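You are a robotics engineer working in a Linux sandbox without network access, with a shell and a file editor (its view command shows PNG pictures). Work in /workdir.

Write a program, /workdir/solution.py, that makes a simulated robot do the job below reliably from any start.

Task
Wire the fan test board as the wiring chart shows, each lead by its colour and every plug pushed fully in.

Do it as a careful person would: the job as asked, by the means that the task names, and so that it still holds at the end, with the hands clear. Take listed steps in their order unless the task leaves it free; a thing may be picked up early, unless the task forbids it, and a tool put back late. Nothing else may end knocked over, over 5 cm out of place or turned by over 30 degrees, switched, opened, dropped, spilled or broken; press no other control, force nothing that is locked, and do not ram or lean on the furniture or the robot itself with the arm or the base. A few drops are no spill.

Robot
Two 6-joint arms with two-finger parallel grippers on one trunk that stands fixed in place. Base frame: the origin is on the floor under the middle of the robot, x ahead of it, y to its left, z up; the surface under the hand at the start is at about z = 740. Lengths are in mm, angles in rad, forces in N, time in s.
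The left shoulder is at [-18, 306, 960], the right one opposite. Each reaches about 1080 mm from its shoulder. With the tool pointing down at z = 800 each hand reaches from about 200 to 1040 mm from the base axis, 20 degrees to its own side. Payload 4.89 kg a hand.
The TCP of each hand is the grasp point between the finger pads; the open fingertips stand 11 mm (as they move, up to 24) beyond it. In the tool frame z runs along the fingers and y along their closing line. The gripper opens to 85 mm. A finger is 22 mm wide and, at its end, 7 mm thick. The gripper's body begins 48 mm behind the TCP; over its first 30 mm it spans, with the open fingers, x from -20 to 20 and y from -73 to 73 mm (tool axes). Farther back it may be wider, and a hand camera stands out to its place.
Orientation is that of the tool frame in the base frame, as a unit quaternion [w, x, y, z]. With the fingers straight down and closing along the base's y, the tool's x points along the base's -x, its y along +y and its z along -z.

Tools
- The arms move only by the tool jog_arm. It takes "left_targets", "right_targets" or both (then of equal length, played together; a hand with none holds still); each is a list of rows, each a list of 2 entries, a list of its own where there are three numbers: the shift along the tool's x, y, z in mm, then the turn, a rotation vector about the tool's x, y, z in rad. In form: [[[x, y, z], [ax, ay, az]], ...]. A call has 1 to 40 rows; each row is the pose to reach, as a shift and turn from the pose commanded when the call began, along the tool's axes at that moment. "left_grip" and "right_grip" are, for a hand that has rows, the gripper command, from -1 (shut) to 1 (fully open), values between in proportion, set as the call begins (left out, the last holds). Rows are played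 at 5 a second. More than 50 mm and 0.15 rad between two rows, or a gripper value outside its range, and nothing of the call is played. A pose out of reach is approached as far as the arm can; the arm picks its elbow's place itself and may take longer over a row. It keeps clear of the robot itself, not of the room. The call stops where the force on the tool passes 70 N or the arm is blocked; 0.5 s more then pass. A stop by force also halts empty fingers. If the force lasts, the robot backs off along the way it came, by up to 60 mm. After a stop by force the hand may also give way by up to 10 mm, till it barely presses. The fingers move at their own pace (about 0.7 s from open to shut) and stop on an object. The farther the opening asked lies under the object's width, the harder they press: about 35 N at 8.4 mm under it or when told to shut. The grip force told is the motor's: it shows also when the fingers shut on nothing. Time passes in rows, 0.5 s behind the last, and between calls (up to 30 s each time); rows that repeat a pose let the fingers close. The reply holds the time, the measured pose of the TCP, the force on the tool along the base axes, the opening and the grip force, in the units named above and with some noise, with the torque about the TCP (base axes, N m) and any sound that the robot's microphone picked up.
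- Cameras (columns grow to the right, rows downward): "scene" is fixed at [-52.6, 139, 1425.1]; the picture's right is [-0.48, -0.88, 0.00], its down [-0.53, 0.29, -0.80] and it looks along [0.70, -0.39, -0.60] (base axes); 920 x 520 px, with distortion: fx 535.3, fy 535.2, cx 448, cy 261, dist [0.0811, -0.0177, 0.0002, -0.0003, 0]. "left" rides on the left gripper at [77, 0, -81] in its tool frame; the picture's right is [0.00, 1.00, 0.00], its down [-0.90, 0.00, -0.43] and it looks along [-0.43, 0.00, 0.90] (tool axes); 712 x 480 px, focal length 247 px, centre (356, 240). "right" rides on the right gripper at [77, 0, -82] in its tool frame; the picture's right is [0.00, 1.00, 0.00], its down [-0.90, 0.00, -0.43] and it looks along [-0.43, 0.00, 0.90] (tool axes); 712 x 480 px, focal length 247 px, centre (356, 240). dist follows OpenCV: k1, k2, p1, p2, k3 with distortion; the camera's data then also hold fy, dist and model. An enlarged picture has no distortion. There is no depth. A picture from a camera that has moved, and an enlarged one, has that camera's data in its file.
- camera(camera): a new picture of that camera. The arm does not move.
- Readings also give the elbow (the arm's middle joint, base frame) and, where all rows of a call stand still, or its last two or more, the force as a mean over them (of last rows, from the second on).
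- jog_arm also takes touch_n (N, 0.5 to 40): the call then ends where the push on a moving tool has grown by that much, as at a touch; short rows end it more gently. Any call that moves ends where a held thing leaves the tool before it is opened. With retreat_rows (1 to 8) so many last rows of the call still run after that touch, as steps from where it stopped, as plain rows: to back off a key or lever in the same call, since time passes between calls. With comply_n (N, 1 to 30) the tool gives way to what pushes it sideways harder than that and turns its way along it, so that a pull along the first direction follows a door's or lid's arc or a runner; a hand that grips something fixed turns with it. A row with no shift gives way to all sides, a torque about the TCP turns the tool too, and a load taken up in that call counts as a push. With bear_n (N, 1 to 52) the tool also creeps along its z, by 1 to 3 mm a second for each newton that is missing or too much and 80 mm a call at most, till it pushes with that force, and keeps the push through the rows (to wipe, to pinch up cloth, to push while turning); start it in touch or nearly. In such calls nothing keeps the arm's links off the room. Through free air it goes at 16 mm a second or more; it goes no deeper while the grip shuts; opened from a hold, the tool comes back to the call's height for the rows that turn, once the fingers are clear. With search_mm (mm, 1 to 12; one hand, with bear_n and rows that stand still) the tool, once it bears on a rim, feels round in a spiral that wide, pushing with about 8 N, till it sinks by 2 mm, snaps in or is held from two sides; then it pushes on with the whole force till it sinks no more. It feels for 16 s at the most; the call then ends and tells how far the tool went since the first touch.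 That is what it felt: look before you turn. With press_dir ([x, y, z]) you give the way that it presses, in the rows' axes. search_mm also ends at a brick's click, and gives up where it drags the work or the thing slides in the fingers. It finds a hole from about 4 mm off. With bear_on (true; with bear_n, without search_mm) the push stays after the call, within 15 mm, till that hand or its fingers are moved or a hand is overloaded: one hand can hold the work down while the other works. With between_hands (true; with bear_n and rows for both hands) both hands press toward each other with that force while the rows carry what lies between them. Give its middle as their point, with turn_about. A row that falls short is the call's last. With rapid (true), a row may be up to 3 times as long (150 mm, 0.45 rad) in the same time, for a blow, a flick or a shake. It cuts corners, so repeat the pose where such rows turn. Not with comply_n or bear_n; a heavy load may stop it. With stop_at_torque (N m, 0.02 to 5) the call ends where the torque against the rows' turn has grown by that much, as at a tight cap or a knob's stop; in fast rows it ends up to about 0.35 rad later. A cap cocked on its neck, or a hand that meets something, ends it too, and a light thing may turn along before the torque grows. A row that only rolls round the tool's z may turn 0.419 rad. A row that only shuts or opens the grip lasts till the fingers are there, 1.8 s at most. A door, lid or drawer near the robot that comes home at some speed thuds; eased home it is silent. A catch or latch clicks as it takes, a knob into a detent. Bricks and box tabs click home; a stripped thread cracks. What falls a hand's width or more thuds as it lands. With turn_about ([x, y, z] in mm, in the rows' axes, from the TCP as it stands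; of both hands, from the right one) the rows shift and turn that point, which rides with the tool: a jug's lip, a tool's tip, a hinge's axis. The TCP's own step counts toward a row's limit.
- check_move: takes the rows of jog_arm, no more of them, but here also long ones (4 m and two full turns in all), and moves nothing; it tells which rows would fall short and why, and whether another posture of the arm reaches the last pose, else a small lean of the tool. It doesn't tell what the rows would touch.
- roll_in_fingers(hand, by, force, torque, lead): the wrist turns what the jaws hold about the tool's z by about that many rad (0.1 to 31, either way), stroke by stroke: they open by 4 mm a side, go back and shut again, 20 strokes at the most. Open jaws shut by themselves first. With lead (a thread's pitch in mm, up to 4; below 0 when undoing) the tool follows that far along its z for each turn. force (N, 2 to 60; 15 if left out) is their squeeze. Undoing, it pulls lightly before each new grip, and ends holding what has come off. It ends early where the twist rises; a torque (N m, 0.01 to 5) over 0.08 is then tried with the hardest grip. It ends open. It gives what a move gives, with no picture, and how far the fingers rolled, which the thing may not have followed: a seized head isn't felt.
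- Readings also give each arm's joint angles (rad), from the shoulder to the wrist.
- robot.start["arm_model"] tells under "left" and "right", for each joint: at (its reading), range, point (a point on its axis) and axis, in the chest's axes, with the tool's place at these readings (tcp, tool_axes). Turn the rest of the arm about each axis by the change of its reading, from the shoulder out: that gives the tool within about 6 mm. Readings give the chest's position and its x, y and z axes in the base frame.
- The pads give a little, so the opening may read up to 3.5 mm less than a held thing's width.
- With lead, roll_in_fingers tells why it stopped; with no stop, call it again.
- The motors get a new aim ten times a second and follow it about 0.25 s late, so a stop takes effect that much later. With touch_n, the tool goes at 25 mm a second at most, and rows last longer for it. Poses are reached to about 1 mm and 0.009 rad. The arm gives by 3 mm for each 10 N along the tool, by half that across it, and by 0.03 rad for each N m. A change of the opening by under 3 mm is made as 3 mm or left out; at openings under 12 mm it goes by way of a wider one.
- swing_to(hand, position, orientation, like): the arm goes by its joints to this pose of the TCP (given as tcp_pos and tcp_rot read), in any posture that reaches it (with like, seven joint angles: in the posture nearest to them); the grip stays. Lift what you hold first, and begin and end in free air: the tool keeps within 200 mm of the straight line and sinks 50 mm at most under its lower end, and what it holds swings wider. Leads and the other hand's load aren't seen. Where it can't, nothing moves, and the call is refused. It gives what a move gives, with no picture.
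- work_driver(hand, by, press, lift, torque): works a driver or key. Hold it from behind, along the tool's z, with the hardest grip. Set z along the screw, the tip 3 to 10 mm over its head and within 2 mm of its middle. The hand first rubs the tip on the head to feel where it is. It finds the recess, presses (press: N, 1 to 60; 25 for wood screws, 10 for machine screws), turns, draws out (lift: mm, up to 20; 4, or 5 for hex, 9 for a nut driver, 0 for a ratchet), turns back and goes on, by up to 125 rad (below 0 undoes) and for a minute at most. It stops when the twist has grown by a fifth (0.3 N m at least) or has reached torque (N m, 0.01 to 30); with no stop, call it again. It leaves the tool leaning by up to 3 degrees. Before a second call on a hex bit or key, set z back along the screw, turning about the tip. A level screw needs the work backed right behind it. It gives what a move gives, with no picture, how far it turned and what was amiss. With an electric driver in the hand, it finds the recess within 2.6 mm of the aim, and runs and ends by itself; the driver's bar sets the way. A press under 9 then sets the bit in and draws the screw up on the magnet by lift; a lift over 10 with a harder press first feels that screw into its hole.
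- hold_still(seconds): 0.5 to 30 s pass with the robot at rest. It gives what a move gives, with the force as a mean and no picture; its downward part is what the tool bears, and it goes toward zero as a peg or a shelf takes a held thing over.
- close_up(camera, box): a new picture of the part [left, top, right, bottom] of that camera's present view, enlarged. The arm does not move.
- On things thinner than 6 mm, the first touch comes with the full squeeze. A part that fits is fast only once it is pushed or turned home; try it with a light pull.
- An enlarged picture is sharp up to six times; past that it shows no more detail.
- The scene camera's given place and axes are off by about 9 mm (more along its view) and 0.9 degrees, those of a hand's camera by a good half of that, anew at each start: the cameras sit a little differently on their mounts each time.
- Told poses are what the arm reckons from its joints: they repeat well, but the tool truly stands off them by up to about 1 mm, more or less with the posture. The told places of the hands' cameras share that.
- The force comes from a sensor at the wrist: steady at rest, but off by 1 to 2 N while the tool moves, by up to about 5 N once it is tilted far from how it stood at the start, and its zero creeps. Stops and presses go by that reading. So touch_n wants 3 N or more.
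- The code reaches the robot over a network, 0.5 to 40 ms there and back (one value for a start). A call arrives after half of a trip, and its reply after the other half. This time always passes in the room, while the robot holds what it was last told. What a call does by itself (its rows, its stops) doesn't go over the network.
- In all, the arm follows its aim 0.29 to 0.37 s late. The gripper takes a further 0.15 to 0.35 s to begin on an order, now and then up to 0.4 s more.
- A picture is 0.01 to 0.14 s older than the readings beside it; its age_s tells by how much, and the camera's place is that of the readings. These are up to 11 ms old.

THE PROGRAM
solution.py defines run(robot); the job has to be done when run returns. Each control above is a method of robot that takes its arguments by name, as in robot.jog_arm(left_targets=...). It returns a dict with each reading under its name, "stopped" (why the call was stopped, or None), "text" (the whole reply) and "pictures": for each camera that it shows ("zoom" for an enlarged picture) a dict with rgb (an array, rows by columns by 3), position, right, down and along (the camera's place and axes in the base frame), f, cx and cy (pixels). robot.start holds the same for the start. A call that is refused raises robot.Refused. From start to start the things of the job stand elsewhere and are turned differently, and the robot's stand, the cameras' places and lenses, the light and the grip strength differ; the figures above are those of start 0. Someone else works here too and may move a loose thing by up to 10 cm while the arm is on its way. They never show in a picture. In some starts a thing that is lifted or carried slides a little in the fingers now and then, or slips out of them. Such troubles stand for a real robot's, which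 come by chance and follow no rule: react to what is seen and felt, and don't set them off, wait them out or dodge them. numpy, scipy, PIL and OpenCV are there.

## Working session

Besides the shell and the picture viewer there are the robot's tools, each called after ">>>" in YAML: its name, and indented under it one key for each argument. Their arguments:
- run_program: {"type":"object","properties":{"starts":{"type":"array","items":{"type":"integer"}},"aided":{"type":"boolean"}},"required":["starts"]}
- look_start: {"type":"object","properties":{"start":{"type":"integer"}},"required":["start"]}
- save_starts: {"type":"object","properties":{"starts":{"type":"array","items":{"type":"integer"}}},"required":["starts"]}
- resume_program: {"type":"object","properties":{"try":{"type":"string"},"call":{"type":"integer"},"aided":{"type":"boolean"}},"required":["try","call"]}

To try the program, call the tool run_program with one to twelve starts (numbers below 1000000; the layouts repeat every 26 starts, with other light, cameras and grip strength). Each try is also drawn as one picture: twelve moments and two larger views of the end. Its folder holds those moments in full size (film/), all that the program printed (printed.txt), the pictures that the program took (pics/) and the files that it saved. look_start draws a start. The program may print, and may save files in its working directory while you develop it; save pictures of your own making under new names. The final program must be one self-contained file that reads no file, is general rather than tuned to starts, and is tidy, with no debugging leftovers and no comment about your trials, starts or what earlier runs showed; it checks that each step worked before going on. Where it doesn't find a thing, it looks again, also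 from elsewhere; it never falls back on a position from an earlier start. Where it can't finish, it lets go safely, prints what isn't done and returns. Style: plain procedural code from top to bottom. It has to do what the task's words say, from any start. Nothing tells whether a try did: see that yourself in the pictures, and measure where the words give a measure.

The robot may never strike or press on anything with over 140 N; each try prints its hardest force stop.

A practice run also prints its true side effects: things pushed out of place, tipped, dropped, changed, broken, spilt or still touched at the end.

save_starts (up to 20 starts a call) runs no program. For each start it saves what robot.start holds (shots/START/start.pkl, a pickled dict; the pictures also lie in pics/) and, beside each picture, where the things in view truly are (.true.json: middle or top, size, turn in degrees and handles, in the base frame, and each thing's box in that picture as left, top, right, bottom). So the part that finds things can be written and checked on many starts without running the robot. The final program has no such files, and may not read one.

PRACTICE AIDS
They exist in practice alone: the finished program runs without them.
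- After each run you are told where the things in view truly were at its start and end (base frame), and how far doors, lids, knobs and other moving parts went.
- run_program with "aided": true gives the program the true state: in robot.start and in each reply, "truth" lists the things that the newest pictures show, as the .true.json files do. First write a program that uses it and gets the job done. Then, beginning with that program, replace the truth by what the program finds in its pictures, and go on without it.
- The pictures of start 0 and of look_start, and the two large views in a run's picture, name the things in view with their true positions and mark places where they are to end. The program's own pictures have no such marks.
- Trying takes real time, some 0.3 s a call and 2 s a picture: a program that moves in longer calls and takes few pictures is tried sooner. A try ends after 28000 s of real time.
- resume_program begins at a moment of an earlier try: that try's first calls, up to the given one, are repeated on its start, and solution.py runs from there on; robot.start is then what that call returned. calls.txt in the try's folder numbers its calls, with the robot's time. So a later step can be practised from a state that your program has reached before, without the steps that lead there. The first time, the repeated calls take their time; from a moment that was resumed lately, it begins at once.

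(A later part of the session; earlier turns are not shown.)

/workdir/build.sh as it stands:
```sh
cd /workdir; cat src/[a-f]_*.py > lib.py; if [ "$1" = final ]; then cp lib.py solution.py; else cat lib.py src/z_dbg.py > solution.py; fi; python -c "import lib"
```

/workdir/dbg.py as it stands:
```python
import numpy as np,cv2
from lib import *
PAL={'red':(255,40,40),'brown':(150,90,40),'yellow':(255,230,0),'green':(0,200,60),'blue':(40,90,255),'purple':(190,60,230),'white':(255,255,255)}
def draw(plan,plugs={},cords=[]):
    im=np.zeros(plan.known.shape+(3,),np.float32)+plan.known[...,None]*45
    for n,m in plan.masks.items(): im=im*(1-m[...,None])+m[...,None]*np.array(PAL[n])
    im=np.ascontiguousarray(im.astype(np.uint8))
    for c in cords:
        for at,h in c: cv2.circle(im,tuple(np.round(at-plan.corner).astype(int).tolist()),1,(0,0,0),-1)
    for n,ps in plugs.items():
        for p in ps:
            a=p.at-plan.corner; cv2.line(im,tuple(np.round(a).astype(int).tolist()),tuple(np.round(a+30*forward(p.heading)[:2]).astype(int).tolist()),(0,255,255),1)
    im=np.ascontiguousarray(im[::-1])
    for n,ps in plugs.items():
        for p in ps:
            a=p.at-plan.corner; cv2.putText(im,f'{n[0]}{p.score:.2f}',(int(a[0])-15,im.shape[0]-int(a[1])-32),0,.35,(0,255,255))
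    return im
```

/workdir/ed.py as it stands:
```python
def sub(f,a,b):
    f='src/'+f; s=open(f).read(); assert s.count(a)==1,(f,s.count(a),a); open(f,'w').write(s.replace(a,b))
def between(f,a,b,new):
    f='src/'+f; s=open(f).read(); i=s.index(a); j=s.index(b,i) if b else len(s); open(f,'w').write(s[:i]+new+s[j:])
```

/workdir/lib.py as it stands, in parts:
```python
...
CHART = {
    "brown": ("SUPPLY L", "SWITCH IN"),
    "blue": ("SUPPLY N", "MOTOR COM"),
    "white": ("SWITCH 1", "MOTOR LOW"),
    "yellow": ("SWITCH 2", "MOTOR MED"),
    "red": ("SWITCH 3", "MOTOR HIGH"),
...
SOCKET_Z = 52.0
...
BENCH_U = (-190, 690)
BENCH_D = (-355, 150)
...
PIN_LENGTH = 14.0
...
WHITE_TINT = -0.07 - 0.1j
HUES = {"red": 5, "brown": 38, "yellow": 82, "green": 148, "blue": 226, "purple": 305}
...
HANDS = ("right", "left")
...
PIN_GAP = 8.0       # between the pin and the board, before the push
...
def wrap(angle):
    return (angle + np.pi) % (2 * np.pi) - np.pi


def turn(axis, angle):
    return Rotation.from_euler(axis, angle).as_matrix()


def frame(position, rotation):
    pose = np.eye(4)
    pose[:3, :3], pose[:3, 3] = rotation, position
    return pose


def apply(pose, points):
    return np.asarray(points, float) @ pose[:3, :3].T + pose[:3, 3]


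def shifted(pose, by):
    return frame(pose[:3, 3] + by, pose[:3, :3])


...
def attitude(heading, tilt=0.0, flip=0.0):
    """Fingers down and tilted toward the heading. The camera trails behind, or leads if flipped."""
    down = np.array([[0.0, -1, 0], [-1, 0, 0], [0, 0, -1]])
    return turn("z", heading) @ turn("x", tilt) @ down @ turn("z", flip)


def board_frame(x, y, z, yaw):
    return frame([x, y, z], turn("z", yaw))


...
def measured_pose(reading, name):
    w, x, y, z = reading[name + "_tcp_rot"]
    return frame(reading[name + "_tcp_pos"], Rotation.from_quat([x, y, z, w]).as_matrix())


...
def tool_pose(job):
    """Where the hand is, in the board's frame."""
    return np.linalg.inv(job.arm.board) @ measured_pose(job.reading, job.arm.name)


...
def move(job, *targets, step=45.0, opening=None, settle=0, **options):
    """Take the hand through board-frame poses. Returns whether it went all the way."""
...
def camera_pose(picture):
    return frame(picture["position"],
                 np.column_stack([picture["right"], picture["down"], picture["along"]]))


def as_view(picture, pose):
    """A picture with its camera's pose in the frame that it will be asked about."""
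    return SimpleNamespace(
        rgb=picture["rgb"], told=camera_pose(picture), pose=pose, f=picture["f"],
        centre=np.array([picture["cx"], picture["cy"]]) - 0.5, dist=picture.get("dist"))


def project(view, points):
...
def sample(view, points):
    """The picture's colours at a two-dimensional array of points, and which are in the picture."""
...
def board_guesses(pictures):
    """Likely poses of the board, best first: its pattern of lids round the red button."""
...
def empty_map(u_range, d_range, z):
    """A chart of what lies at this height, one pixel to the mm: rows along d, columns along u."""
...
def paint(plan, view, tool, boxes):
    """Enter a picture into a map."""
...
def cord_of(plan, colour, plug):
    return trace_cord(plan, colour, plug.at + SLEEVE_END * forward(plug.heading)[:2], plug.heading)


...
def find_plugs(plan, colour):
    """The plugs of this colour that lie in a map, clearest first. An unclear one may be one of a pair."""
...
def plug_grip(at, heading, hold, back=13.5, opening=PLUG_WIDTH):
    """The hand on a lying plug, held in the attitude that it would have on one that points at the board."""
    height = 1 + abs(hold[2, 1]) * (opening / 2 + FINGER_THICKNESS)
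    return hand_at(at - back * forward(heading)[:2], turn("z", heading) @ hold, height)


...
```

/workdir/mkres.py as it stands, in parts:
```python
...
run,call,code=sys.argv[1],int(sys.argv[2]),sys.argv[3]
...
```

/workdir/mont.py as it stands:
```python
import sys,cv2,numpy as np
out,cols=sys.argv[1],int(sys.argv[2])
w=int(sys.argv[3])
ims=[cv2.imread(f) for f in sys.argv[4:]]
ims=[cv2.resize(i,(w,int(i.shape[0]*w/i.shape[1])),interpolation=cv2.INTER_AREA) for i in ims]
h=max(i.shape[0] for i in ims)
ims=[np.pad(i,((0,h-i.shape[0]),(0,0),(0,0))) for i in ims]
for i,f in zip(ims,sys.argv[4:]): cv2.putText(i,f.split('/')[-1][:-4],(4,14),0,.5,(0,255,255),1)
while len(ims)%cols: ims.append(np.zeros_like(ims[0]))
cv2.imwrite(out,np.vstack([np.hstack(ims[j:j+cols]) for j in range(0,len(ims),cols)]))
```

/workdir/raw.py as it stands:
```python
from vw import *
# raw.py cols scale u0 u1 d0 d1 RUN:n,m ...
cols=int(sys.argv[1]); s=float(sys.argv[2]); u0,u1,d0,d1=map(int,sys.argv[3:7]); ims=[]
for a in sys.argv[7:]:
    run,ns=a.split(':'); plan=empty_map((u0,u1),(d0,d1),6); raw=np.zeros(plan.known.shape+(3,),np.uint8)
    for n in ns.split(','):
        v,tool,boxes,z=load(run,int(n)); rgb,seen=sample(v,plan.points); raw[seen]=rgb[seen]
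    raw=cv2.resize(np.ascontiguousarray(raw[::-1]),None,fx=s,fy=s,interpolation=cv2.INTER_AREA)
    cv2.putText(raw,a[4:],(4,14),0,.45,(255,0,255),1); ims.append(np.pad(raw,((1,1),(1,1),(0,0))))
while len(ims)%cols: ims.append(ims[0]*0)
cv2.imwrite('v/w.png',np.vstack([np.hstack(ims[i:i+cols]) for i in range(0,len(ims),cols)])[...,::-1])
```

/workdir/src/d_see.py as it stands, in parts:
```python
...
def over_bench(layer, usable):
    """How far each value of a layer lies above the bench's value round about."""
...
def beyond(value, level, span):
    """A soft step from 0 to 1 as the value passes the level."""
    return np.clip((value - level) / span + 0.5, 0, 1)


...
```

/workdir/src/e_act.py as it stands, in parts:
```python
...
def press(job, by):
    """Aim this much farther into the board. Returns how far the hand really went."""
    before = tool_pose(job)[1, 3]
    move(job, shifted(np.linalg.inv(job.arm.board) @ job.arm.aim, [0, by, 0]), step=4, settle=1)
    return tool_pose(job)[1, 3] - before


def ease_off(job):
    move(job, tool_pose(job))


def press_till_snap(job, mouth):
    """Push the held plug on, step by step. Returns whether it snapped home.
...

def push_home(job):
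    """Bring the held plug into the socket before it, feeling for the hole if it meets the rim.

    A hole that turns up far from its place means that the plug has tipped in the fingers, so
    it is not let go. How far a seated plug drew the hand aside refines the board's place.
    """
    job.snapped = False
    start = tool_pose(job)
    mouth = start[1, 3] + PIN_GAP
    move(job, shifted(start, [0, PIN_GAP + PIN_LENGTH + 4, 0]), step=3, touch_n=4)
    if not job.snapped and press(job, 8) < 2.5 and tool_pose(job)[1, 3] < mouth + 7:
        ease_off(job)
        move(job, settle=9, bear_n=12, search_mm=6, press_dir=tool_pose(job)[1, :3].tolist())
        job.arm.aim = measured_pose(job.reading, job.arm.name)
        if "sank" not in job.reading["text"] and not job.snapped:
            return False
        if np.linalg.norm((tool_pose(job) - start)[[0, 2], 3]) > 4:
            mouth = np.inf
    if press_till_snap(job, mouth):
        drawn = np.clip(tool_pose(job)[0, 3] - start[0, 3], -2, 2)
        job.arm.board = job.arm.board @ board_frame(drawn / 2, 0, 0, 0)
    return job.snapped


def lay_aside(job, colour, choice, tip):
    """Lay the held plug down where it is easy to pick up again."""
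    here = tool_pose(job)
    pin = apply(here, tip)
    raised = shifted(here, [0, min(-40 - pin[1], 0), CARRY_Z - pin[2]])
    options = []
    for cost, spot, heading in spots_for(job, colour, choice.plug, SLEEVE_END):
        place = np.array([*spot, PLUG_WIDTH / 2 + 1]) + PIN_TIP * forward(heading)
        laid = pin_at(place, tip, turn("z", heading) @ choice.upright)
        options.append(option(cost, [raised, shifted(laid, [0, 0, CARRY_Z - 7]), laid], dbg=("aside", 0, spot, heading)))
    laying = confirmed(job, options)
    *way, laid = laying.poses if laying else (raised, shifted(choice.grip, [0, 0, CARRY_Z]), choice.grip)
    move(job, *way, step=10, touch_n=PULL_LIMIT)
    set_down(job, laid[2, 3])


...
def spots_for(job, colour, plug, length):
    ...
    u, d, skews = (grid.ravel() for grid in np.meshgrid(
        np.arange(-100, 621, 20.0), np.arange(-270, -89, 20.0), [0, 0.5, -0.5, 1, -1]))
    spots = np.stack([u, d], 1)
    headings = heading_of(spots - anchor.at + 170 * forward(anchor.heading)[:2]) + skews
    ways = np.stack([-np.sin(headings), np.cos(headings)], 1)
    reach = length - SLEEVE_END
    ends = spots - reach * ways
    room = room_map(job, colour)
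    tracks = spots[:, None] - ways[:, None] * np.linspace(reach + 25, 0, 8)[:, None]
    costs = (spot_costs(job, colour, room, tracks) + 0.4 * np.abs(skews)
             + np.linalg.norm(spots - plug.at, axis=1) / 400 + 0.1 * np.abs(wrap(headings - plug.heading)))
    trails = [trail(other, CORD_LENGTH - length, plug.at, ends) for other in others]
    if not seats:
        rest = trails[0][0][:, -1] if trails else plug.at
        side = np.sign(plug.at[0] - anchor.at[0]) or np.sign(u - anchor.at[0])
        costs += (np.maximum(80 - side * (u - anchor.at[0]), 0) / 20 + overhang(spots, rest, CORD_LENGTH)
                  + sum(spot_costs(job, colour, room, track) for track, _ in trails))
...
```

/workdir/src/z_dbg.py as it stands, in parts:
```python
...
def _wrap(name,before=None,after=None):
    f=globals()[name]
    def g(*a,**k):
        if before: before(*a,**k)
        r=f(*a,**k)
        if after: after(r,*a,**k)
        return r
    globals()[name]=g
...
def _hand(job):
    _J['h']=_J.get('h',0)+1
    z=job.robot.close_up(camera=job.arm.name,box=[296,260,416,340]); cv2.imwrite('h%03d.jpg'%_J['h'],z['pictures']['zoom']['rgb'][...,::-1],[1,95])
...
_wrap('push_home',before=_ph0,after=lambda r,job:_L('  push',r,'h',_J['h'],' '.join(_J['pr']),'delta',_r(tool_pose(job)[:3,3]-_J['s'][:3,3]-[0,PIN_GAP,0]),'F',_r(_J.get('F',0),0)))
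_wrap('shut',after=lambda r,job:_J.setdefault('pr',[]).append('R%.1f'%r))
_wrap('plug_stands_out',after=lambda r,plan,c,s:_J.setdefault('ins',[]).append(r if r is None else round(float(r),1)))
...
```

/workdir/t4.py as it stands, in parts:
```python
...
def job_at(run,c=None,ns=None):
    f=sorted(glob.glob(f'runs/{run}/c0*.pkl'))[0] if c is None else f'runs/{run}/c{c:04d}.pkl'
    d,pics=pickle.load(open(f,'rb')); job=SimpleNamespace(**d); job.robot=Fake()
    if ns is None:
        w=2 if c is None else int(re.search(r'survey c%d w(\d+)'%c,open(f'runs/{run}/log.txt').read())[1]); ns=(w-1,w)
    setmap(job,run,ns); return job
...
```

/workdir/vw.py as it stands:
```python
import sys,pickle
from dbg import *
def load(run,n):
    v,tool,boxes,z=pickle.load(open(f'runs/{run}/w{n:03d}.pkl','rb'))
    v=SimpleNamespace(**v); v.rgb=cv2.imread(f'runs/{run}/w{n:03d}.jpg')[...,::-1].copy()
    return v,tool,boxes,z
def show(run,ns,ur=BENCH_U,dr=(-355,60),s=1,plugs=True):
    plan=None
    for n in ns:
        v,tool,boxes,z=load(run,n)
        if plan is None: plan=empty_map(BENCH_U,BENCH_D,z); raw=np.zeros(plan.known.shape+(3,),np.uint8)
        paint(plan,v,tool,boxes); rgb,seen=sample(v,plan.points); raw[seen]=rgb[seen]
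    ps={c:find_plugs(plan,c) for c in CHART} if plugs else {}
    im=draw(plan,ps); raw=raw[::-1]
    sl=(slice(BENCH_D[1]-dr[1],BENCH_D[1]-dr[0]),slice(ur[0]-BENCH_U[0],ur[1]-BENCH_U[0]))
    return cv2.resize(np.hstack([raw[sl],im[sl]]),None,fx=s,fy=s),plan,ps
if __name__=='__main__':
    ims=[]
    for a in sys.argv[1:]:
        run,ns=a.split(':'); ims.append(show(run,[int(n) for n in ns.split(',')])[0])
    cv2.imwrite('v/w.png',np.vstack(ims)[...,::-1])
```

```bash
cd /workdir && cat mkres.py; cat > ih.py <<'E'
import sys,glob,pickle
from vw import *
def model(pitch,lift=0,back=0):
    E=[]
    c=np.array([[x,y,z] for x in(-6,6) for y in(-14,14) for z in(-6,6)],float)
    for i in range(8):
        for j in range(i):
            if (c[i]!=c[j]).sum()==1: E.append(c[[i,j]])
    a=np.linspace(0,2*np.pi,17)
    for y,r in((-23,3.5),(28,2)): E.append(np.stack([r*np.cos(a),y+0*a,r*np.sin(a)],1))
    R=turn('x',-pitch); piv=np.array([0,14,-6.])
    return [(e-piv)@R.T+piv+[0,back,6+lift] for e in E]
def overlay(run,h,tilt,fits):
    d,pics=pickle.load(open(sorted(glob.glob(f'runs/{run}/c0*.pkl'))[0],'rb')); arm=d['arm']; p=pics[arm.name]
    s=712/120; grip=plug_grip(np.zeros(2),0,attitude(0,tilt,0))
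    v=SimpleNamespace(pose=grip@arm.mount@arm.camera_fix,f=p['f']*s,centre=np.array([(p['cx']-296)*s,(p['cy']-260)*s])-.5,dist=None)
    im=cv2.imread(f'runs/{run}/h{h:03d}.jpg'); im=(255*(im/255.)**.7).astype(np.uint8)
    for f,col in zip(fits,((0,255,0),(255,0,255))):
        for e in model(*f): cv2.polylines(im,[project(v,e).astype(np.int32)],False,col,1)
    im=im[:,220:520].copy(); cv2.putText(im,f'{run[9:]} h{h}',(3,470),0,.6,(0,255,255),1); return im
if __name__=='__main__':
    cv2.imwrite('v/w.png',np.hstack([overlay('019_start33',12,.35,[(0,)]),overlay('019_start33',14,.35,[(0,)])]+[overlay('019_start33',h,.22,[(0,),(.28,)]) for h in (15,27,28,29)]))
E
python ih.py; grep -B0 "plug_in" runs/019_start33/log.txt | sed -n 12p
```

```text
"""mkres.py RUN CALL 'python statements using job' -> solution.py for resume_program"""
import sys,base64,os
os.system('sh build.sh')
run,call,code=sys.argv[1],int(sys.argv[2]),sys.argv[3]
b=base64.b64encode(open(f'runs/{run}/c{call:04d}.pkl','rb').read()).decode()
open('solution.py','a').write(f'''
import base64 as _b
def _run(robot):
    st,pics=_pk.loads(_b.b64decode("{b}"))
    job=SimpleNamespace(robot=robot,reading=robot.start,bench=None,**st)
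    robot.start={{'pictures':{{k:dict(v,rgb=None) for k,v in pics.items()}}}}
    _calls[0]={call}
'''+''.join('    '+l+'\n' for l in code.split('\n')))
--
```

View /workdir/v/w.png

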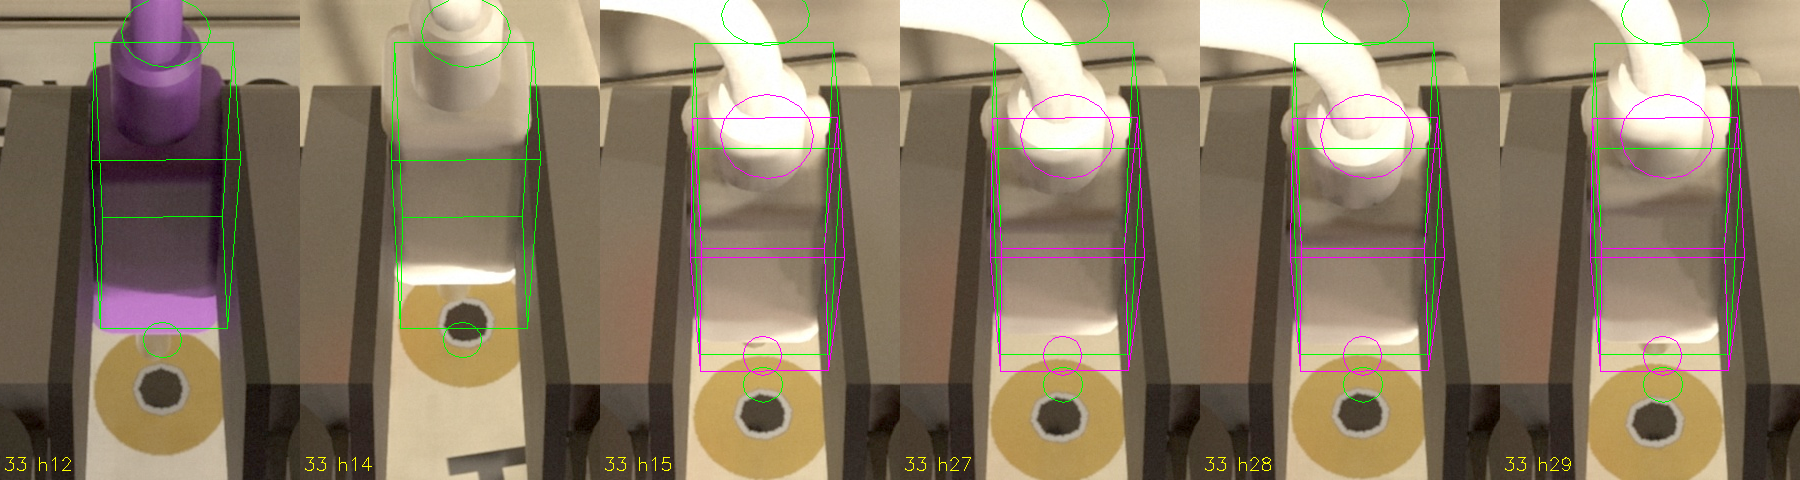

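```bash
cd /workdir && cat > p.py <<'E'
from ed import *
between('e_act.py','def push_home(','def lay_aside','''def level_plug(job, start, touch):
    """Turn the hand about the socket's mouth, if the plug that has found it hangs nose down.

    A raised cord makes a plug lie on its pin's tip. Held like that, it meets the board too
    low and sticks as soon as it enters. Returns how far the turn took the hand toward the board.
    """
    here = tool_pose(job)
    rise = here[2, 3] - start[2, 3]
    if job.snapped or rise < 2.5 or here[1, 3] - touch[1, 3] > 6:
        return 0
    mouth = frame([0, 0, SOCKET_Z], turn("x", min(rise / PIN_LENGTH, 0.3)))
    move(job, mouth @ shifted(here, [0, 0, -SOCKET_Z]), step=2, settle=1)
    return tool_pose(job)[1, 3] - here[1, 3] + 4


def push_home(job):
    """Bring the held plug into the socket before it, feeling for the hole if it meets the rim.

    How far a seated plug drew the hand aside refines the board's place.
    """
    job.snapped = False
    start = tool_pose(job)
    mouth = start[1, 3] + PIN_GAP
    move(job, shifted(start, [0, PIN_GAP + PIN_LENGTH + 4, 0]), step=3, touch_n=4)
    if not job.snapped and press(job, 8) < 2.5 and tool_pose(job)[1, 3] < mouth + 7:
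        ease_off(job)
        touch = tool_pose(job)
        move(job, settle=9, bear_n=12, search_mm=6, press_dir=touch[1, :3].tolist())
        job.arm.aim = measured_pose(job.reading, job.arm.name)
        if "sank" not in job.reading["text"] and not job.snapped:
            return False
        mouth += level_plug(job, start, touch)
    if press_till_snap(job, mouth):
        drawn = np.clip(tool_pose(job)[0, 3] - start[0, 3], -2, 2)
        job.arm.board = job.arm.board @ board_frame(drawn / 2, 0, 0, 0)
    return job.snapped


''')
sub('e_act.py','np.linspace(reach + 25, 0, 8)','np.linspace(reach + 80, 0, 16)')
open('src/z_dbg.py','a').write('')
sub('z_dbg.py',"_wrap('shut',","_wrap('level_plug',before=lambda job,s,t:_J.setdefault('pr',[]).append('rise%.1f'%(tool_pose(job)-s)[2,3]),after=lambda r,job,s,t:(_J['pr'].append('L%.1f'%r),r and _hand(job)))\n_wrap('shut',")
E
python p.py; grep -E "survey|plug_in|SEAT w" runs/019_start33/log.txt | sed -n '36,60p' | cut -c1-120; grep "SEAT white" runs/019_start33/log.txt | head -2;  grep -B3 "plug_in.*MOTOR MAIN" runs/019_start31/log.txt | grep survey; grep -B4 "plug_in.*MOTOR MAIN" runs/019_start34/log.txt | grep survey | head -1
```

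```text
 683.1 survey c347 w60
 689.7 SEAT white ['(103 -108 h56 s0.70)']
 696.9 survey c360 w65
 729.1 survey c382 w70
 735.8 SEAT white ['(103 -108 h56 s0.71)']
 743.2 survey c396 w75
 750.0 SEAT white ['(103 -108 h56 s0.71)']
 757.0 survey c409 w80
 809.9 survey c440 w88
 809.9 SEAT white ['(230 -173 h127 s0.89)']
 814.5  plug_in (229 -174 h127 s0.87) SWITCH 1 tilt 0.35 roll 0.15  op 18 slide 0 wd 12 cost 2.06
 909.1 survey c490 w91
 909.1 SEAT white ['(148 -257 h114 s0.95)']
 913.0  plug_in (149 -257 h113 s0.95) SWITCH 1 tilt 0.22 roll 0.15  op 24 cost 0.28
 989.9 survey c525 w94
 989.9 SEAT white ['(164 -235 h109 s0.96)']
 993.9  plug_in (164 -236 h108 s0.96) SWITCH 1 tilt 0.22 roll 0.15  op 24 cost 0.28
1067.9 survey c559 w97
1067.9 SEAT white ['(103 -231 h90 s0.92)']
1072.2  plug_in (103 -231 h90 s0.96) SWITCH 1 tilt 0.22 roll 0.15  op 24 cost 0.30
1148.9 survey c593 w100
1148.9 SEAT white ['(162 -235 h103 s0.95)']
1152.7  plug_in (163 -236 h101 s0.94) SWITCH 1 tilt 0.22 roll 0.15  op 24 cost 0.28
1229.7 survey c628 w103
1229.7 SEAT white ['(144 -248 h106 s0.93)']
 508.9 SEAT white ['(-93 -142 h54 s0.98)', '(33 -37 h29 s0.80)']
 570.6 SEAT white ['(46 -69 h54 s0.64)']
 853.3 survey c416 w66
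 925.1 survey c452 w69
 988.1 survey c483 w72
1060.1 survey c516 w75
 513.1 survey c258 w39
```

```bash
cd /workdir && python mkres.py 019_start33 490 "for _ in range(2):
    if open_sockets(job,'white'): survey(job); seat_one(job,'white')
check_row(job,['SWITCH 1']); park(job)"
```

```text
(no output)
```

>>> resume_program:
  try: "019_start33"
  call: 490

```text
start 33: the program ran to its end; ended at 984 s after 42 calls; force stops 0; side effects: none; picture: runs/021_start33/film.png
truly, at the start (base frame, mm): brown test lead middle [806.0, -79.0, 743.0]; brown test plug middle [798.0, -199.0, 746.0], turned 165.0 degrees; brown test plug middle [751.0, -186.0, 746.0], turned 165.0 degrees; blue test lead middle [446.0, -20.0, 743.0]; blue test plug middle [497.0, -130.0, 746.0], turned -167.0 degrees; blue test plug middle [450.0, -141.0, 746.0], turned -167.0 degrees; white test lead middle [984.0, -18.0, 744.0]; white test plug middle [1029.0, -135.0, 746.0], turned -168.0 degrees; white test plug middle [988.0, -131.0, 746.0], turned -163.0 degrees; yellow test lead middle [701.0, -78.0, 743.0]; yellow test plug middle [706.0, -199.0, 746.0], turned 171.0 degrees; yellow test plug middle [658.0, -191.0, 746.0], turned 171.0 degrees; red test lead middle [927.0, -55.0, 744.0]; red test plug middle [927.0, -173.0, 746.0], turned 172.0 degrees; red test plug middle [885.0, -170.0, 746.0], turned 167.0 degrees; green test lead middle [536.0, -95.0, 743.0]
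truly, at the end (base frame, mm): brown test lead middle [799.0, -150.0, 763.0]; brown test plug middle [832.0, -264.0, 792.0], turned -180.0 degrees; brown test plug middle [776.0, -263.0, 792.0], turned -180.0 degrees; blue test lead middle [709.0, -149.0, 767.0]; blue test plug middle [742.0, -263.0, 792.0], turned 180.0 degrees; blue test plug middle [686.0, -263.0, 792.0], turned -180.0 degrees; white test lead middle [757.0, -210.0, 790.0]; white test plug middle [584.0, -263.0, 792.0], turned 179.0 degrees; white test plug middle [933.0, -263.0, 792.0], turned 3.0 degrees; yellow test lead middle [763.0, -179.0, 766.0]; yellow test plug middle [900.0, -264.0, 792.0], turned -179.0 degrees; yellow test plug middle [618.0, -262.0, 792.0], turned 179.0 degrees; red test lead middle [744.0, -160.0, 774.0]; red test plug middle [866.0, -264.0, 792.0], turned -180.0 degrees; red test plug middle [652.0, -263.0, 792.0], turned 180.0 degrees; green test lead middle [500.0, -151.0, 767.0]
```

```bash
cd /workdir; cut -c1-220 runs/021_start33/log.txt | grep -E "push|ROW|SEAT|ASIDE|bear"; python mont.py v/w.png 2 500 runs/021_start33/h00[12].jpg; ls runs | tail -15 | tr '\n' ' '
```

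```text
 909.1 SEAT white ['(147 -257 h113 s0.94)']
 951.5    mv STOP {'bear_n': 12} at [3.7, -30.9, 76.8] to  F [1.0, -1.4, -0.6] op 12.0 the right tool went since the first touch: [0.6, -3.3, 3.7] | stopped in row 10 (right hand): it sank and bears again, or is held fro
 972.3   push True h 2 0.9/17 rise4.6 L-1.6 -0.4/5 2.8/8 3.4/15 4.6/21 6.5/25 R12.0 5.7/8 5.8/16 6.0/24 6.1/30 12.6/26 delta [-0.1, 12.6, -5.8] F [-2.0, -27.0, -1.0]
 975.3  SEATED SWITCH 1
 977.4 ROW w 4 [1.1]
018_start22 018_start9 019_start22 019_start23 019_start24 019_start25 019_start26 019_start27 019_start28 019_start31 019_start32 019_start33 019_start34 019_start36 021_start33 
```

```bash
cd /workdir && cat > ex3.py <<'E'
import pickle,glob
from dbg import *
rows=[]
for k in [*range(26),*range(100,120)]:
    s=pickle.load(open(f'shots/{k}/start.pkl','rb')); g=board_guesses(list(s['pictures'].values()))[0]
    u,d=np.meshgrid(np.arange(-100,600,10.),np.arange(-340,-60,10.)); pts=apply(g,np.stack([u,d,0*u],-1))
    for n in HANDS:
        p=s['pictures'][n]; rgb,seen=sample(as_view(p,camera_pose(p)),pts)
        if seen.sum()>200: rows.append((np.percentile(rgb[seen],60,axis=0).astype(int).tolist(),k,n[0]))
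rows.sort(key=lambda r:sum(r[0])); print(len(rows),'dark',rows[:6]); print('bright',rows[-14:])
rows.sort(key=lambda r:r[0][0]/r[0][2]); print('cold',rows[:4],'warm',rows[-4:])
E
python ex3.py
```

```text
92 dark [([120, 107, 90], 25, 'r'), ([121, 107, 91], 119, 'r'), ([120, 113, 95], 11, 'r'), ([133, 121, 102], 112, 'r'), ([130, 121, 108], 101, 'r'), ([113, 126, 123], 22, 'r')]
bright [([196, 176, 149], 107, 'l'), ([190, 178, 159], 12, 'l'), ([196, 178, 159], 6, 'r'), ([194, 180, 163], 6, 'l'), ([201, 184, 154], 13, 'l'), ([197, 180, 163], 21, 'l'), ([203, 182, 160], 110, 'r'), ([197, 188, 167], 5, 'l'), ([208, 191, 159], 9, 'l'), ([202, 194, 175], 10, 'l'), ([215, 192, 165], 1, 'r'), ([207, 194, 172], 5, 'r'), ([244, 221, 187], 100, 'l'), ([243, 222, 196], 24, 'r')]
cold [([113, 126, 123], 22, 'r'), ([162, 170, 159], 19, 'l'), ([156, 158, 149], 18, 'l'), ([145, 142, 135], 111, 'r')] warm [([164, 141, 116], 17, 'r'), ([168, 147, 118], 2, 'r'), ([152, 129, 104], 15, 'r'), ([160, 133, 102], 112, 'l')]
```

```bash
cd /workdir && python raw.py 5 3.4 70 170 -320 -220 019_start24:95 019_start24:96 019_start24:99 019_start24:143 019_start24:144 && cp v/w.png v/a.png && python raw.py 5 3.4 20 120 -250 -150 019_start24:77 019_start24:78 019_start24:79 019_start24:82 019_start24:85 && python mont.py v/b.png 1 1700 v/a.png v/w.png; grep -A12 " 814.4" runs/019_start24/log.txt | cut -c1-150 | grep -v "^$" | head -14
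```

```text
 814.4    mv STOP {'touch_n': 3.5} at [198.7, -166.6, 32.3] to [201.5, -166.0, 25.2] F [-0.5, 2.7, 1.6] op 17.9 stopped in row 7 (right hand): the for
 826.0    landed ['(64 -203 h145 s0.90)']
 826.0 survey c428 w78
 826.0 SEAT yellow ['(64 -203 h145 s0.90)']
 830.6  closer [79.0, -182.0] w 79
 830.6  plug_in (68 -203 h130 s0.83) SWITCH 2 tilt 0.35 roll 0.15  op 24 cost 0.54
 841.9    mv ok {'touch_n': 3.5} at [77.0, -196.5, 26.6] to [76.6, -196.0, 27.1] F [-0.5, 0.8, 1.4] op 23.9 
 844.0    mv ok {'opening': 0} at [77.0, -196.5, 26.6] to  F [-0.3, 0.9, 1.6] op 16.1 
 847.0  FAILED SWITCH 2
 855.6 survey c442 w81
 855.6 SEAT yellow ['(64 -202 h146 s0.89)']
 859.7  closer [78.0, -182.0] w 82
 859.7  plug_in (67 -204 h131 s0.85) SWITCH 2 tilt 0.35 roll -0.00  op 24 cost 0.51
```

View /workdir/v/b.png

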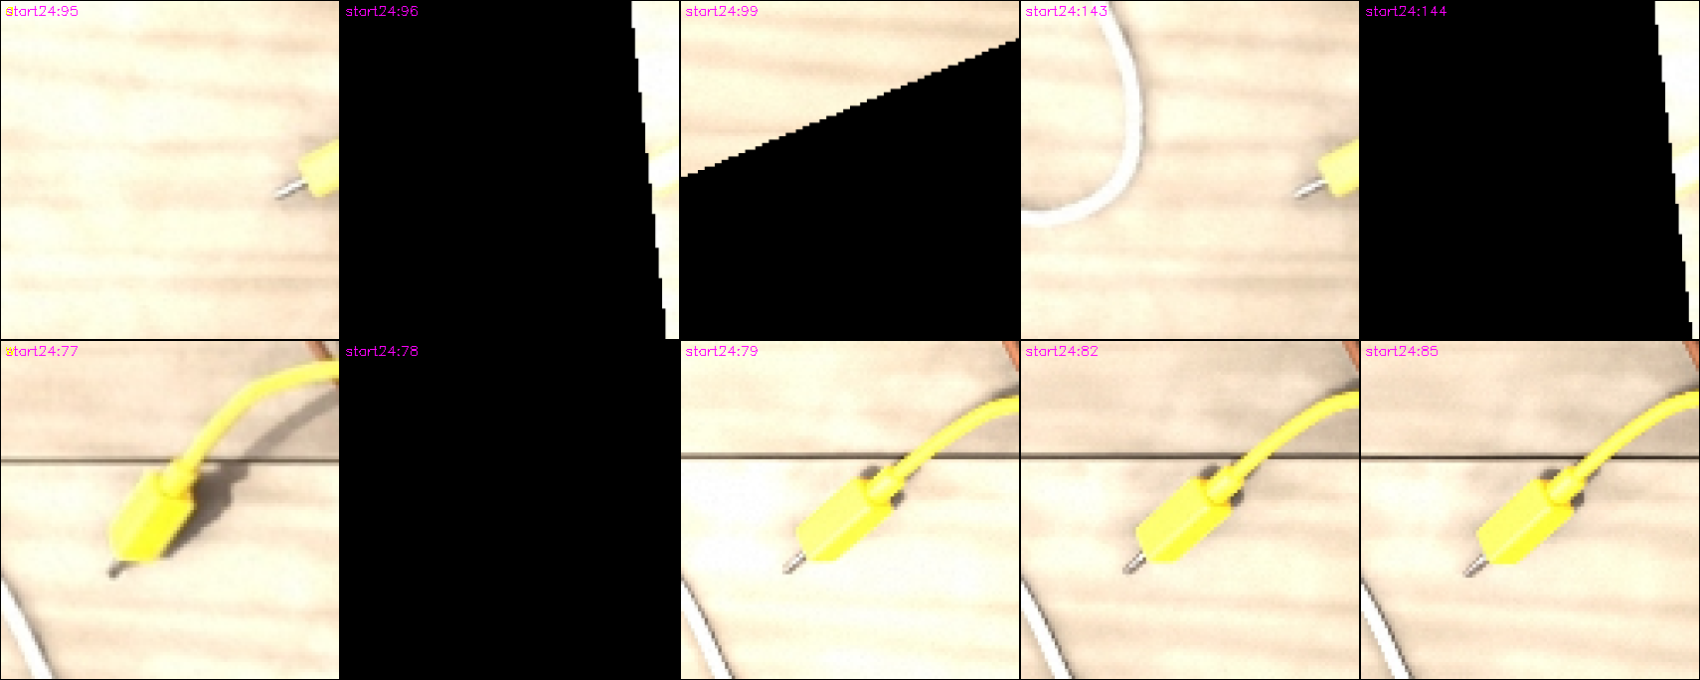

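```bash
cd /workdir && python lg.py 019_start24 1430 2300 | grep -vE "ROW|unconfirmed 0|n0 c|LAY yellow \[\] c[0-9]* w[0-9]*$" | cut -c1-170 | head -50
```

```text
1431.0 landed []
1449.8 SEAT yellow n1 c907 w227
1469.2 LAY white [] c917 w231 | landed []
1491.1 LAY white [] c936 w238
1516.0 LAY white [] c961 w247 | lay l182 drag to [37.0, -96.0] h20 cost 19.07 | landed []
1555.7 LAY white [] c993 w256 | lay l15 lift to [340.0, -230.0] h-88 cost 1.61 | landed []
1622.3 LAY white [] c1030 w265
1710.1 LAY yellow [] c1138 w304 | lay l55 drag to [230.0, -262.0] h54 cost 3.28
1721.5 mv STOP touch_n: 3.5 at [238.2, -234.7, 27.8] to [237.8, -234.8, 23.8] F [-0.6, 1.2, 2.4] op 17.2 TOUCH | landed []
1750.9 LAY yellow [] c1166 w311 | lay l65 drag to [194.0, -220.0] h-93 cost 4.53
1766.3 mv STOP touch_n: 3.5 at [308.8, -241.7, 27.4] to [308.8, -242.3, 24.3] F [-0.8, -0.9, 3.7] op 17.2 TOUCH
1769.1 mv ok opening: 0 at [309.4, -241.5, 28.2] to F [-0.8, -0.6, 1.6] op 0.0 | landed []
1790.5 SEAT yellow n1 c1195 w318 | (237 -224 h63 s0.86) SWITCH 2 roll 0.15 cost 0.82 | ok h 13 8.0/5 8.4/12 8.4/22 8.5/30 R12.0 6.8/6 8.5/12 9.2/19 13.5/17
1860.9 LAY white [] c1229 w322 | landed []
1900.3 LAY white [] c1248 w329 | lay l92 drag to [287.0, -197.0] h-120 cost 4.04 | landed [(-12 -161 h64 s0.93)]
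1944.0 LAY white [] c1293 w342 | lay l187 drag to [44.0, -240.0] h104 cost 8.51 | landed [(373 -26 h-57 s0.82)]
1996.3 SEAT white n1 c1324 w350
2014.2 SEAT white n2 c1347 w358
2040.8 LAY white [] c1363 w364 | lay l72 drag to [58.0, -151.0] h87 cost 4.53 | landed [(373 -26 h-47 s0.97)]
2089.4 LAY white [] c1396 w373 | lay l102 drag to [87.0, -134.0] h93 cost 9.68 | landed [(381 -27 h-26 s0.88)]
2137.8 SEAT white n1 c1428 w381 | (145 -153 h106 s0.88) MOTOR LOW slide 0 wd 17 cost 0.19 | ok h 14 2.4/5 3.5/14 3.8/26 5.8/31 7.8/35 R12.0 7.8/6 10.8/11 13.5/15
2189.5 SEAT white n1 c1474 w389
2197.0 SEAT white n1 c1481 w392
2211.3 EMPTY? MOTOR LOW False
2218.6 END cpu 352
```

```bash
cd /workdir && cat > evg.py <<'E'
import sys,pickle
from multiprocessing import Pool
from vw import *
R=pickle.load(open('v/ev_tw.pkl','rb'))
R=[(c,r) for c,r in R if c[0]>='017' and c[1]<15 and c[0]!='018_start22'][::2][:16]
def one(a):
    (run,n),r,level=a; plan=empty_map(BENCH_U,BENCH_D,6)
    for k in (n-1,n):
        v,tool,boxes,z=load(run,k)
        if level:
            rgb,seen=sample(v,plan.points[:200]); v.rgb=np.clip(v.rgb*(level/np.median(rgb[seen][:,1])),0,255).astype(np.uint8)
        paint(plan,v,tool,boxes)
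    o={}
    for col,(w,ps) in r.items():
        f=find_plugs(plan,col)[:w]
        ok=[any(np.hypot(*(p.at-q[:2]))<2.5 and abs(wrap(p.heading-q[2]))<.1 for p in f) for q in ps[:w]]
        o[col]=(len(ok),sum(ok),len(f)-sum(ok),(plan.masks[col]>.5).sum())
    return o
def real(n):
    plan=empty_map(BENCH_U,BENCH_D,6); paint(plan,*load('019_start24',n)[:3])
    return ','.join('%.2f/%d'%(p.score,len(cord_of(plan,'white',p))) for p in find_plugs(plan,'white'))
if __name__=='__main__':
  with Pool(2) as p:
    for level in map(int,sys.argv[1:]):
        O=p.map(one,[(c,r,level) for c,r in R])
        print(level,*['%s %d/%d+%d a%d'%(col,*np.sum([o[col] for o in O if col in o],0)[[1,0,2]],np.mean([o[col][3] for o in O if col in o])) for col in CHART])
    print(p.map(real,[1,4,7,10,13,70,95,104,143]))
E
python evg.py 0 70 215 235 250
```

```text
0 brown 10/10+0 a2640 blue 30/30+0 a3117 white 30/30+0 a2700 yellow 22/22+0 a3120 red 28/28+0 a3040 green 24/24+0 a2805 purple 30/30+0 a3524
70 brown 10/10+0 a2511 blue 30/30+0 a3003 white 30/30+0 a2636 yellow 22/22+0 a3008 red 28/28+0 a2986 green 24/24+0 a2765 purple 30/30+0 a3452
215 brown 10/10+0 a2671 blue 30/30+0 a3133 white 28/30+0 a2236 yellow 22/22+0 a3153 red 26/28+0 a3021 green 24/24+0 a2822 purple 30/30+0 a3542
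235 brown 10/10+0 a2921 blue 30/30+0 a3071 white 7/30+0 a1102 yellow 14/22+0 a2431 red 26/28+0 a2926 green 24/24+0 a2836 purple 29/30+0 a3586
250 brown 9/10+0 a3956 blue 30/30+0 a2959 white 2/30+0 a359 yellow 7/22+0 a1927 red 25/28+0 a2888 green 24/24+0 a2795 purple 28/30+0 a3589
['', '', '', '', '', '', '', '0.96/8', '0.93/12']
```

```bash
cd /workdir && cat > p.py <<'E'
from ed import *
between('d_see.py','def colour_masks(','def box_corners','''def near_white(rgb, bare):
    """How surely each pixel lies nearer to the camera's fullest white than to the bench."""
    weakest = np.log(rgb.min(-1) + 10)
    paleness = over_bench(weakest, bare)
    headroom = np.log(265) - weakest + paleness
    return beyond(paleness / np.clip(headroom, 0.1, 0.6), 0.62, 0.2)


def colour_masks(rgb, usable):
    """How surely each pixel shows each lead's colour, judged against the bench's own colour."""
    cast = np.median(rgb[usable] / (rgb[usable].mean(-1, keepdims=True) + 1), axis=0)
    light = np.log(rgb / cast + 10)
    bare = usable & (np.ptp(light, axis=-1) < 0.25)
    bright = beyond(over_bench(light.mean(-1), bare), 0.13, 0.08)
    washed_out = np.maximum(bright, beyond(rgb[..., :2].min(-1), 248, 6))
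    tint = (over_bench(light[..., 0] - light[..., 1], bare)
            + 1j * over_bench(light[..., 1] - light[..., 2], bare))
    from_white = tint - WHITE_TINT
    nearest = np.abs(wrap(np.angle(from_white)[..., None] - np.radians(list(HUES.values())))).argmin(-1)
    vivid = np.minimum(np.abs(tint), np.abs(from_white))
    chroma = np.ptp(rgb / cast, axis=-1)
    unblurred = beyond(chroma / (cv2.dilate(chroma, np.ones((7, 7))) + 1), 0.36, 0.15)
    masks = {name: (nearest == k) * unblurred * beyond(vivid, 0.25 - 0.13 * washed_out * (name != "blue"), 0.1)
             for k, name in enumerate(HUES)}
    glare = beyond(over_bench(light.max(-1), bare), 0.13, 0.08) * beyond(np.abs(from_white), 0.07, 0.04)
    for k, name in enumerate(HUES):
        beside = cv2.dilate(masks[name], cv2.getStructuringElement(cv2.MORPH_ELLIPSE, (11, 11)))
        masks[name] = np.maximum(masks[name], (nearest == k) * glare * beside)
    fringe = cv2.dilate(np.maximum(masks["red"], masks["yellow"]), np.ones((3, 3)))
    masks["brown"] = (nearest <= 1) * beyond(tint.real, 0.11, 0.06) * (1 - fringe)
    white = np.maximum(bright * beyond(-tint.imag, 0.04, 0.04), near_white(rgb, bare))
    masks["white"] = white * (1 - np.max(list(masks.values()), 0))
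    return {name: (mask * usable).astype(np.float32) for name, mask in masks.items()}


''')
E
python p.py; sh build.sh; python evg.py 0 215 235 250; python vw.py 019_start24:70,71 019_start24:95,96 && python - <<'E'
import cv2
im=cv2.imread('/workdir/v/w.png'); cv2.imwrite('/workdir/v/w.png',im[:,880:])
E
```

```text
0 brown 10/10+0 a2640 blue 30/30+0 a3117 white 30/30+0 a2671 yellow 22/22+0 a3129 red 28/28+0 a3040 green 24/24+0 a2805 purple 30/30+0 a3524
215 brown 10/10+0 a2671 blue 30/30+0 a3133 white 30/30+0 a2777 yellow 22/22+0 a3223 red 26/28+0 a3021 green 24/24+0 a2823 purple 30/30+0 a3542
235 brown 10/10+0 a2921 blue 30/30+0 a3071 white 30/30+0 a4121 yellow 18/22+0 a2908 red 26/28+0 a2926 green 24/24+0 a2837 purple 30/30+0 a3618
250 brown 9/10+0 a3955 blue 30/30+0 a2959 white 27/30+0 a6383 yellow 12/22+0 a2499 red 25/28+0 a2888 green 24/24+0 a2796 purple 28/30+0 a3663
['0.97/40,0.97/75', '0.97/28', '0.98/61,0.97/7', '0.98/75,0.98/75', '0.97/75,0.97/75', '0.98/6,0.97/62', '0.98/75,0.97/75', '0.98/75,0.97/75', '0.98/75,0.96/75']
```

View /workdir/v/w.png

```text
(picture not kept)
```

```bash
cd /workdir && cat > p.py <<'E'
from ed import *
sub('d_see.py','''    """How surely each pixel lies nearer to the camera's fullest white than to the bench."""''','''    """How surely each pixel is far paler than the bench, or as pale as the camera can show."""''')
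sub('d_see.py','''    return beyond(paleness / np.clip(headroom, 0.1, 0.6), 0.62, 0.2)''','''    return beyond(paleness / np.clip(0.82 * headroom, 0.08, 0.35), 1, 0.2)''')
sub('d_see.py','''    for k, name in enumerate(HUES):
        beside = cv2.dilate(masks[name], cv2.getStructuringElement(cv2.MORPH_ELLIPSE, (11, 11)))
        masks[name] = np.maximum(masks[name], (nearest == k) * glare * beside)
''','''    disc = cv2.getStructuringElement(cv2.MORPH_ELLIPSE, (11, 11))
    for k, name in enumerate(HUES):
        beside = cv2.dilate(masks[name], disc)
        masks[name] = np.max([masks[name], (nearest == k) * glare * beside, overexposed * cv2.erode(beside, disc)], 0)
''')
sub('d_see.py','''    washed_out = np.maximum(bright, beyond(rgb[..., :2].min(-1), 248, 6))
''','''    overexposed = beyond(rgb[..., :2].min(-1), 248, 6)
    washed_out = np.maximum(bright, overexposed)
''')
E
python p.py; sh build.sh; python evg.py 0 215 235 250; python vw.py 019_start24:70,71 019_start24:95,96 && python - <<'E'
import cv2
im=cv2.imread('/workdir/v/w.png'); cv2.imwrite('/workdir/v/w.png',im[:,880:])
E
```

```text
0 brown 10/10+0 a2640 blue 30/30+0 a3117 white 30/30+0 a2674 yellow 22/22+0 a3129 red 28/28+0 a3040 green 24/24+0 a2805 purple 30/30+0 a3524
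215 brown 10/10+0 a2671 blue 30/30+0 a3133 white 30/30+0 a2557 yellow 22/22+0 a3237 red 26/28+0 a3027 green 24/24+0 a2823 purple 30/30+0 a3542
235 brown 10/10+0 a2921 blue 30/30+0 a3071 white 30/30+0 a2619 yellow 20/22+2 a3184 red 26/28+0 a2940 green 24/24+0 a2839 purple 30/30+0 a3623
250 brown 9/10+0 a3954 blue 30/30+0 a2959 white 26/30+0 a2976 yellow 17/22+3 a3161 red 25/28+0 a2913 green 24/24+0 a2809 purple 29/30+0 a3675
['0.93/28', '0.94/9', '0.95/27', '0.95/75,0.92/7', '0.95/75,0.95/75', '0.92/27,0.91/5', '0.95/75,0.93/75', '0.97/75,0.95/75', '0.97/75,0.94/75']
```

View /workdir/v/w.png

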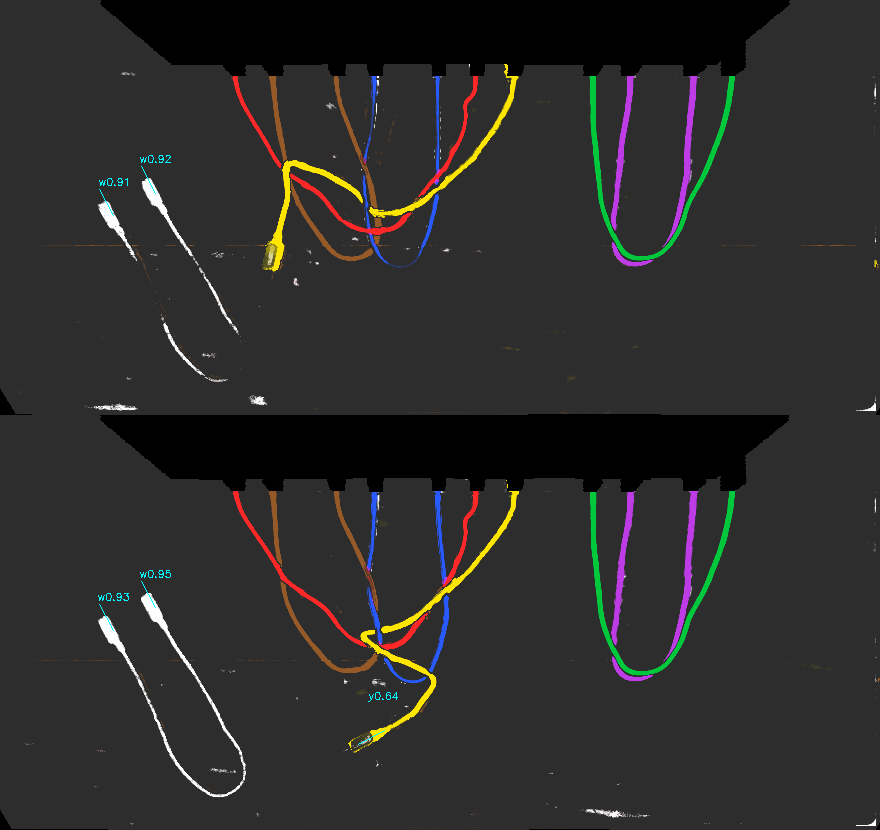

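```bash
cd /workdir && python raw.py 4 1.35 200 520 -250 20 019_start34:38,39 019_start34:41,42 019_start34:86,87 019_start34:102,103 019_start31:22,23 019_start31:36,37 019_start31:42,43 019_start31:68,69 && cp v/w.png v/a.png && python raw.py 4 1.35 -20 300 -250 20 019_start26:33,34 019_start26:36,37 019_start23:22,23 019_start23:25,26 && python mont.py v/b.png 1 1736 v/a.png && python - <<'E'
import cv2,numpy as np
cv2.imwrite('/workdir/v/b.png',np.vstack([cv2.imread('/workdir/v/a.png'),cv2.imread('/workdir/v/w.png')]))
E
python lg.py 019_start34 320 580 | grep -E "SEAT " | cut -c1-110; python lg.py 019_start26 380 500 | grep -E "SEAT " | cut -c1-110;  python lg.py 019_start23 250 360 | grep -E "SEAT " | cut -c1-110; python lg.py 019_start31 250 540 | grep -E "SEAT " | cut -c1-110
```

```text
 333.7 SEAT purple n2 c176 w26
 390.5 SEAT purple n2 c196 w30 | (490 -140 h0 s0.93) CAPACITOR A cost 1.27 | ok h 9 8.3/7 9.8/14 13.4/17 15.1/
 425.5 SEAT purple n1 c218 w33 | (347 -212 h75 s0.97) MOTOR AUX cost 0.14 | ok h 10 7.7/6 9.2/12 14.1/13
 464.0 SEAT green n2 c238 w36 | (373 -142 h-65 s0.96) CAPACITOR B flip cost 0.31 | ok h 11 9.3/5 11.2/13 15.0/
 513.1 SEAT green n1 c258 w39 | (340 -66 h-59 s0.96) MOTOR MAIN flip lean 0.25 cost 0.94
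 411.1 SEAT green n1 c203 w29 | (305 -72 h45 s0.85) MOTOR MAIN slide 14 wd 29 cost 0.74 | ok h 10 7.5/6 9.3/13
 453.7 SEAT red n2 c224 w32 | (127 -78 h27 s0.96) MOTOR HIGH cost 0.01 | ok h 11 7.6/7 9.2/15 13.7/14
 488.8 SEAT red n1 c250 w37 | (50 -36 h58 s0.94) SWITCH 3 lean 0.25 slide 0 wd 27 cost 0.63
 279.4 SEAT green n2 c134 w20 | (362 -93 h-14 s0.96) CAPACITOR B cost 0.00 | ok h 5 9.3/11 11.0/19 15.1/18
 319.3 SEAT green n1 c154 w23 | (324 -75 h43 s0.97) MOTOR MAIN cost 0.00 | ok h 6 8.0/6 10.2/12 14.2/12
 356.0 SEAT yellow n2 c174 w26
 286.6 SEAT yellow n2 c145 w20 | (245 -144 h31 s0.70) SWITCH 2 slide 38 wd 53 cost 1.63 | ok h 7 4.5/5 6.1/10 
 337.5 SEAT yellow n1 c168 w23 | (269 -42 h-9 s0.94) MOTOR MED op 18 slide 0 wd 29 cost 1.41
 357.6 SEAT yellow n1 c181 w26
 412.9 SEAT yellow n1 c203 w31 | (218 -153 h-80 s0.78) MOTOR MED flip op 18 cost 3.42
 489.4 SEAT yellow n1 c229 w34 | (277 -224 h-89 s0.98) MOTOR MED flip cost 0.31 | ok h 9 8.3/5 9.8/13 10.5/22 
 539.4 SEAT purple n2 c251 w37
```

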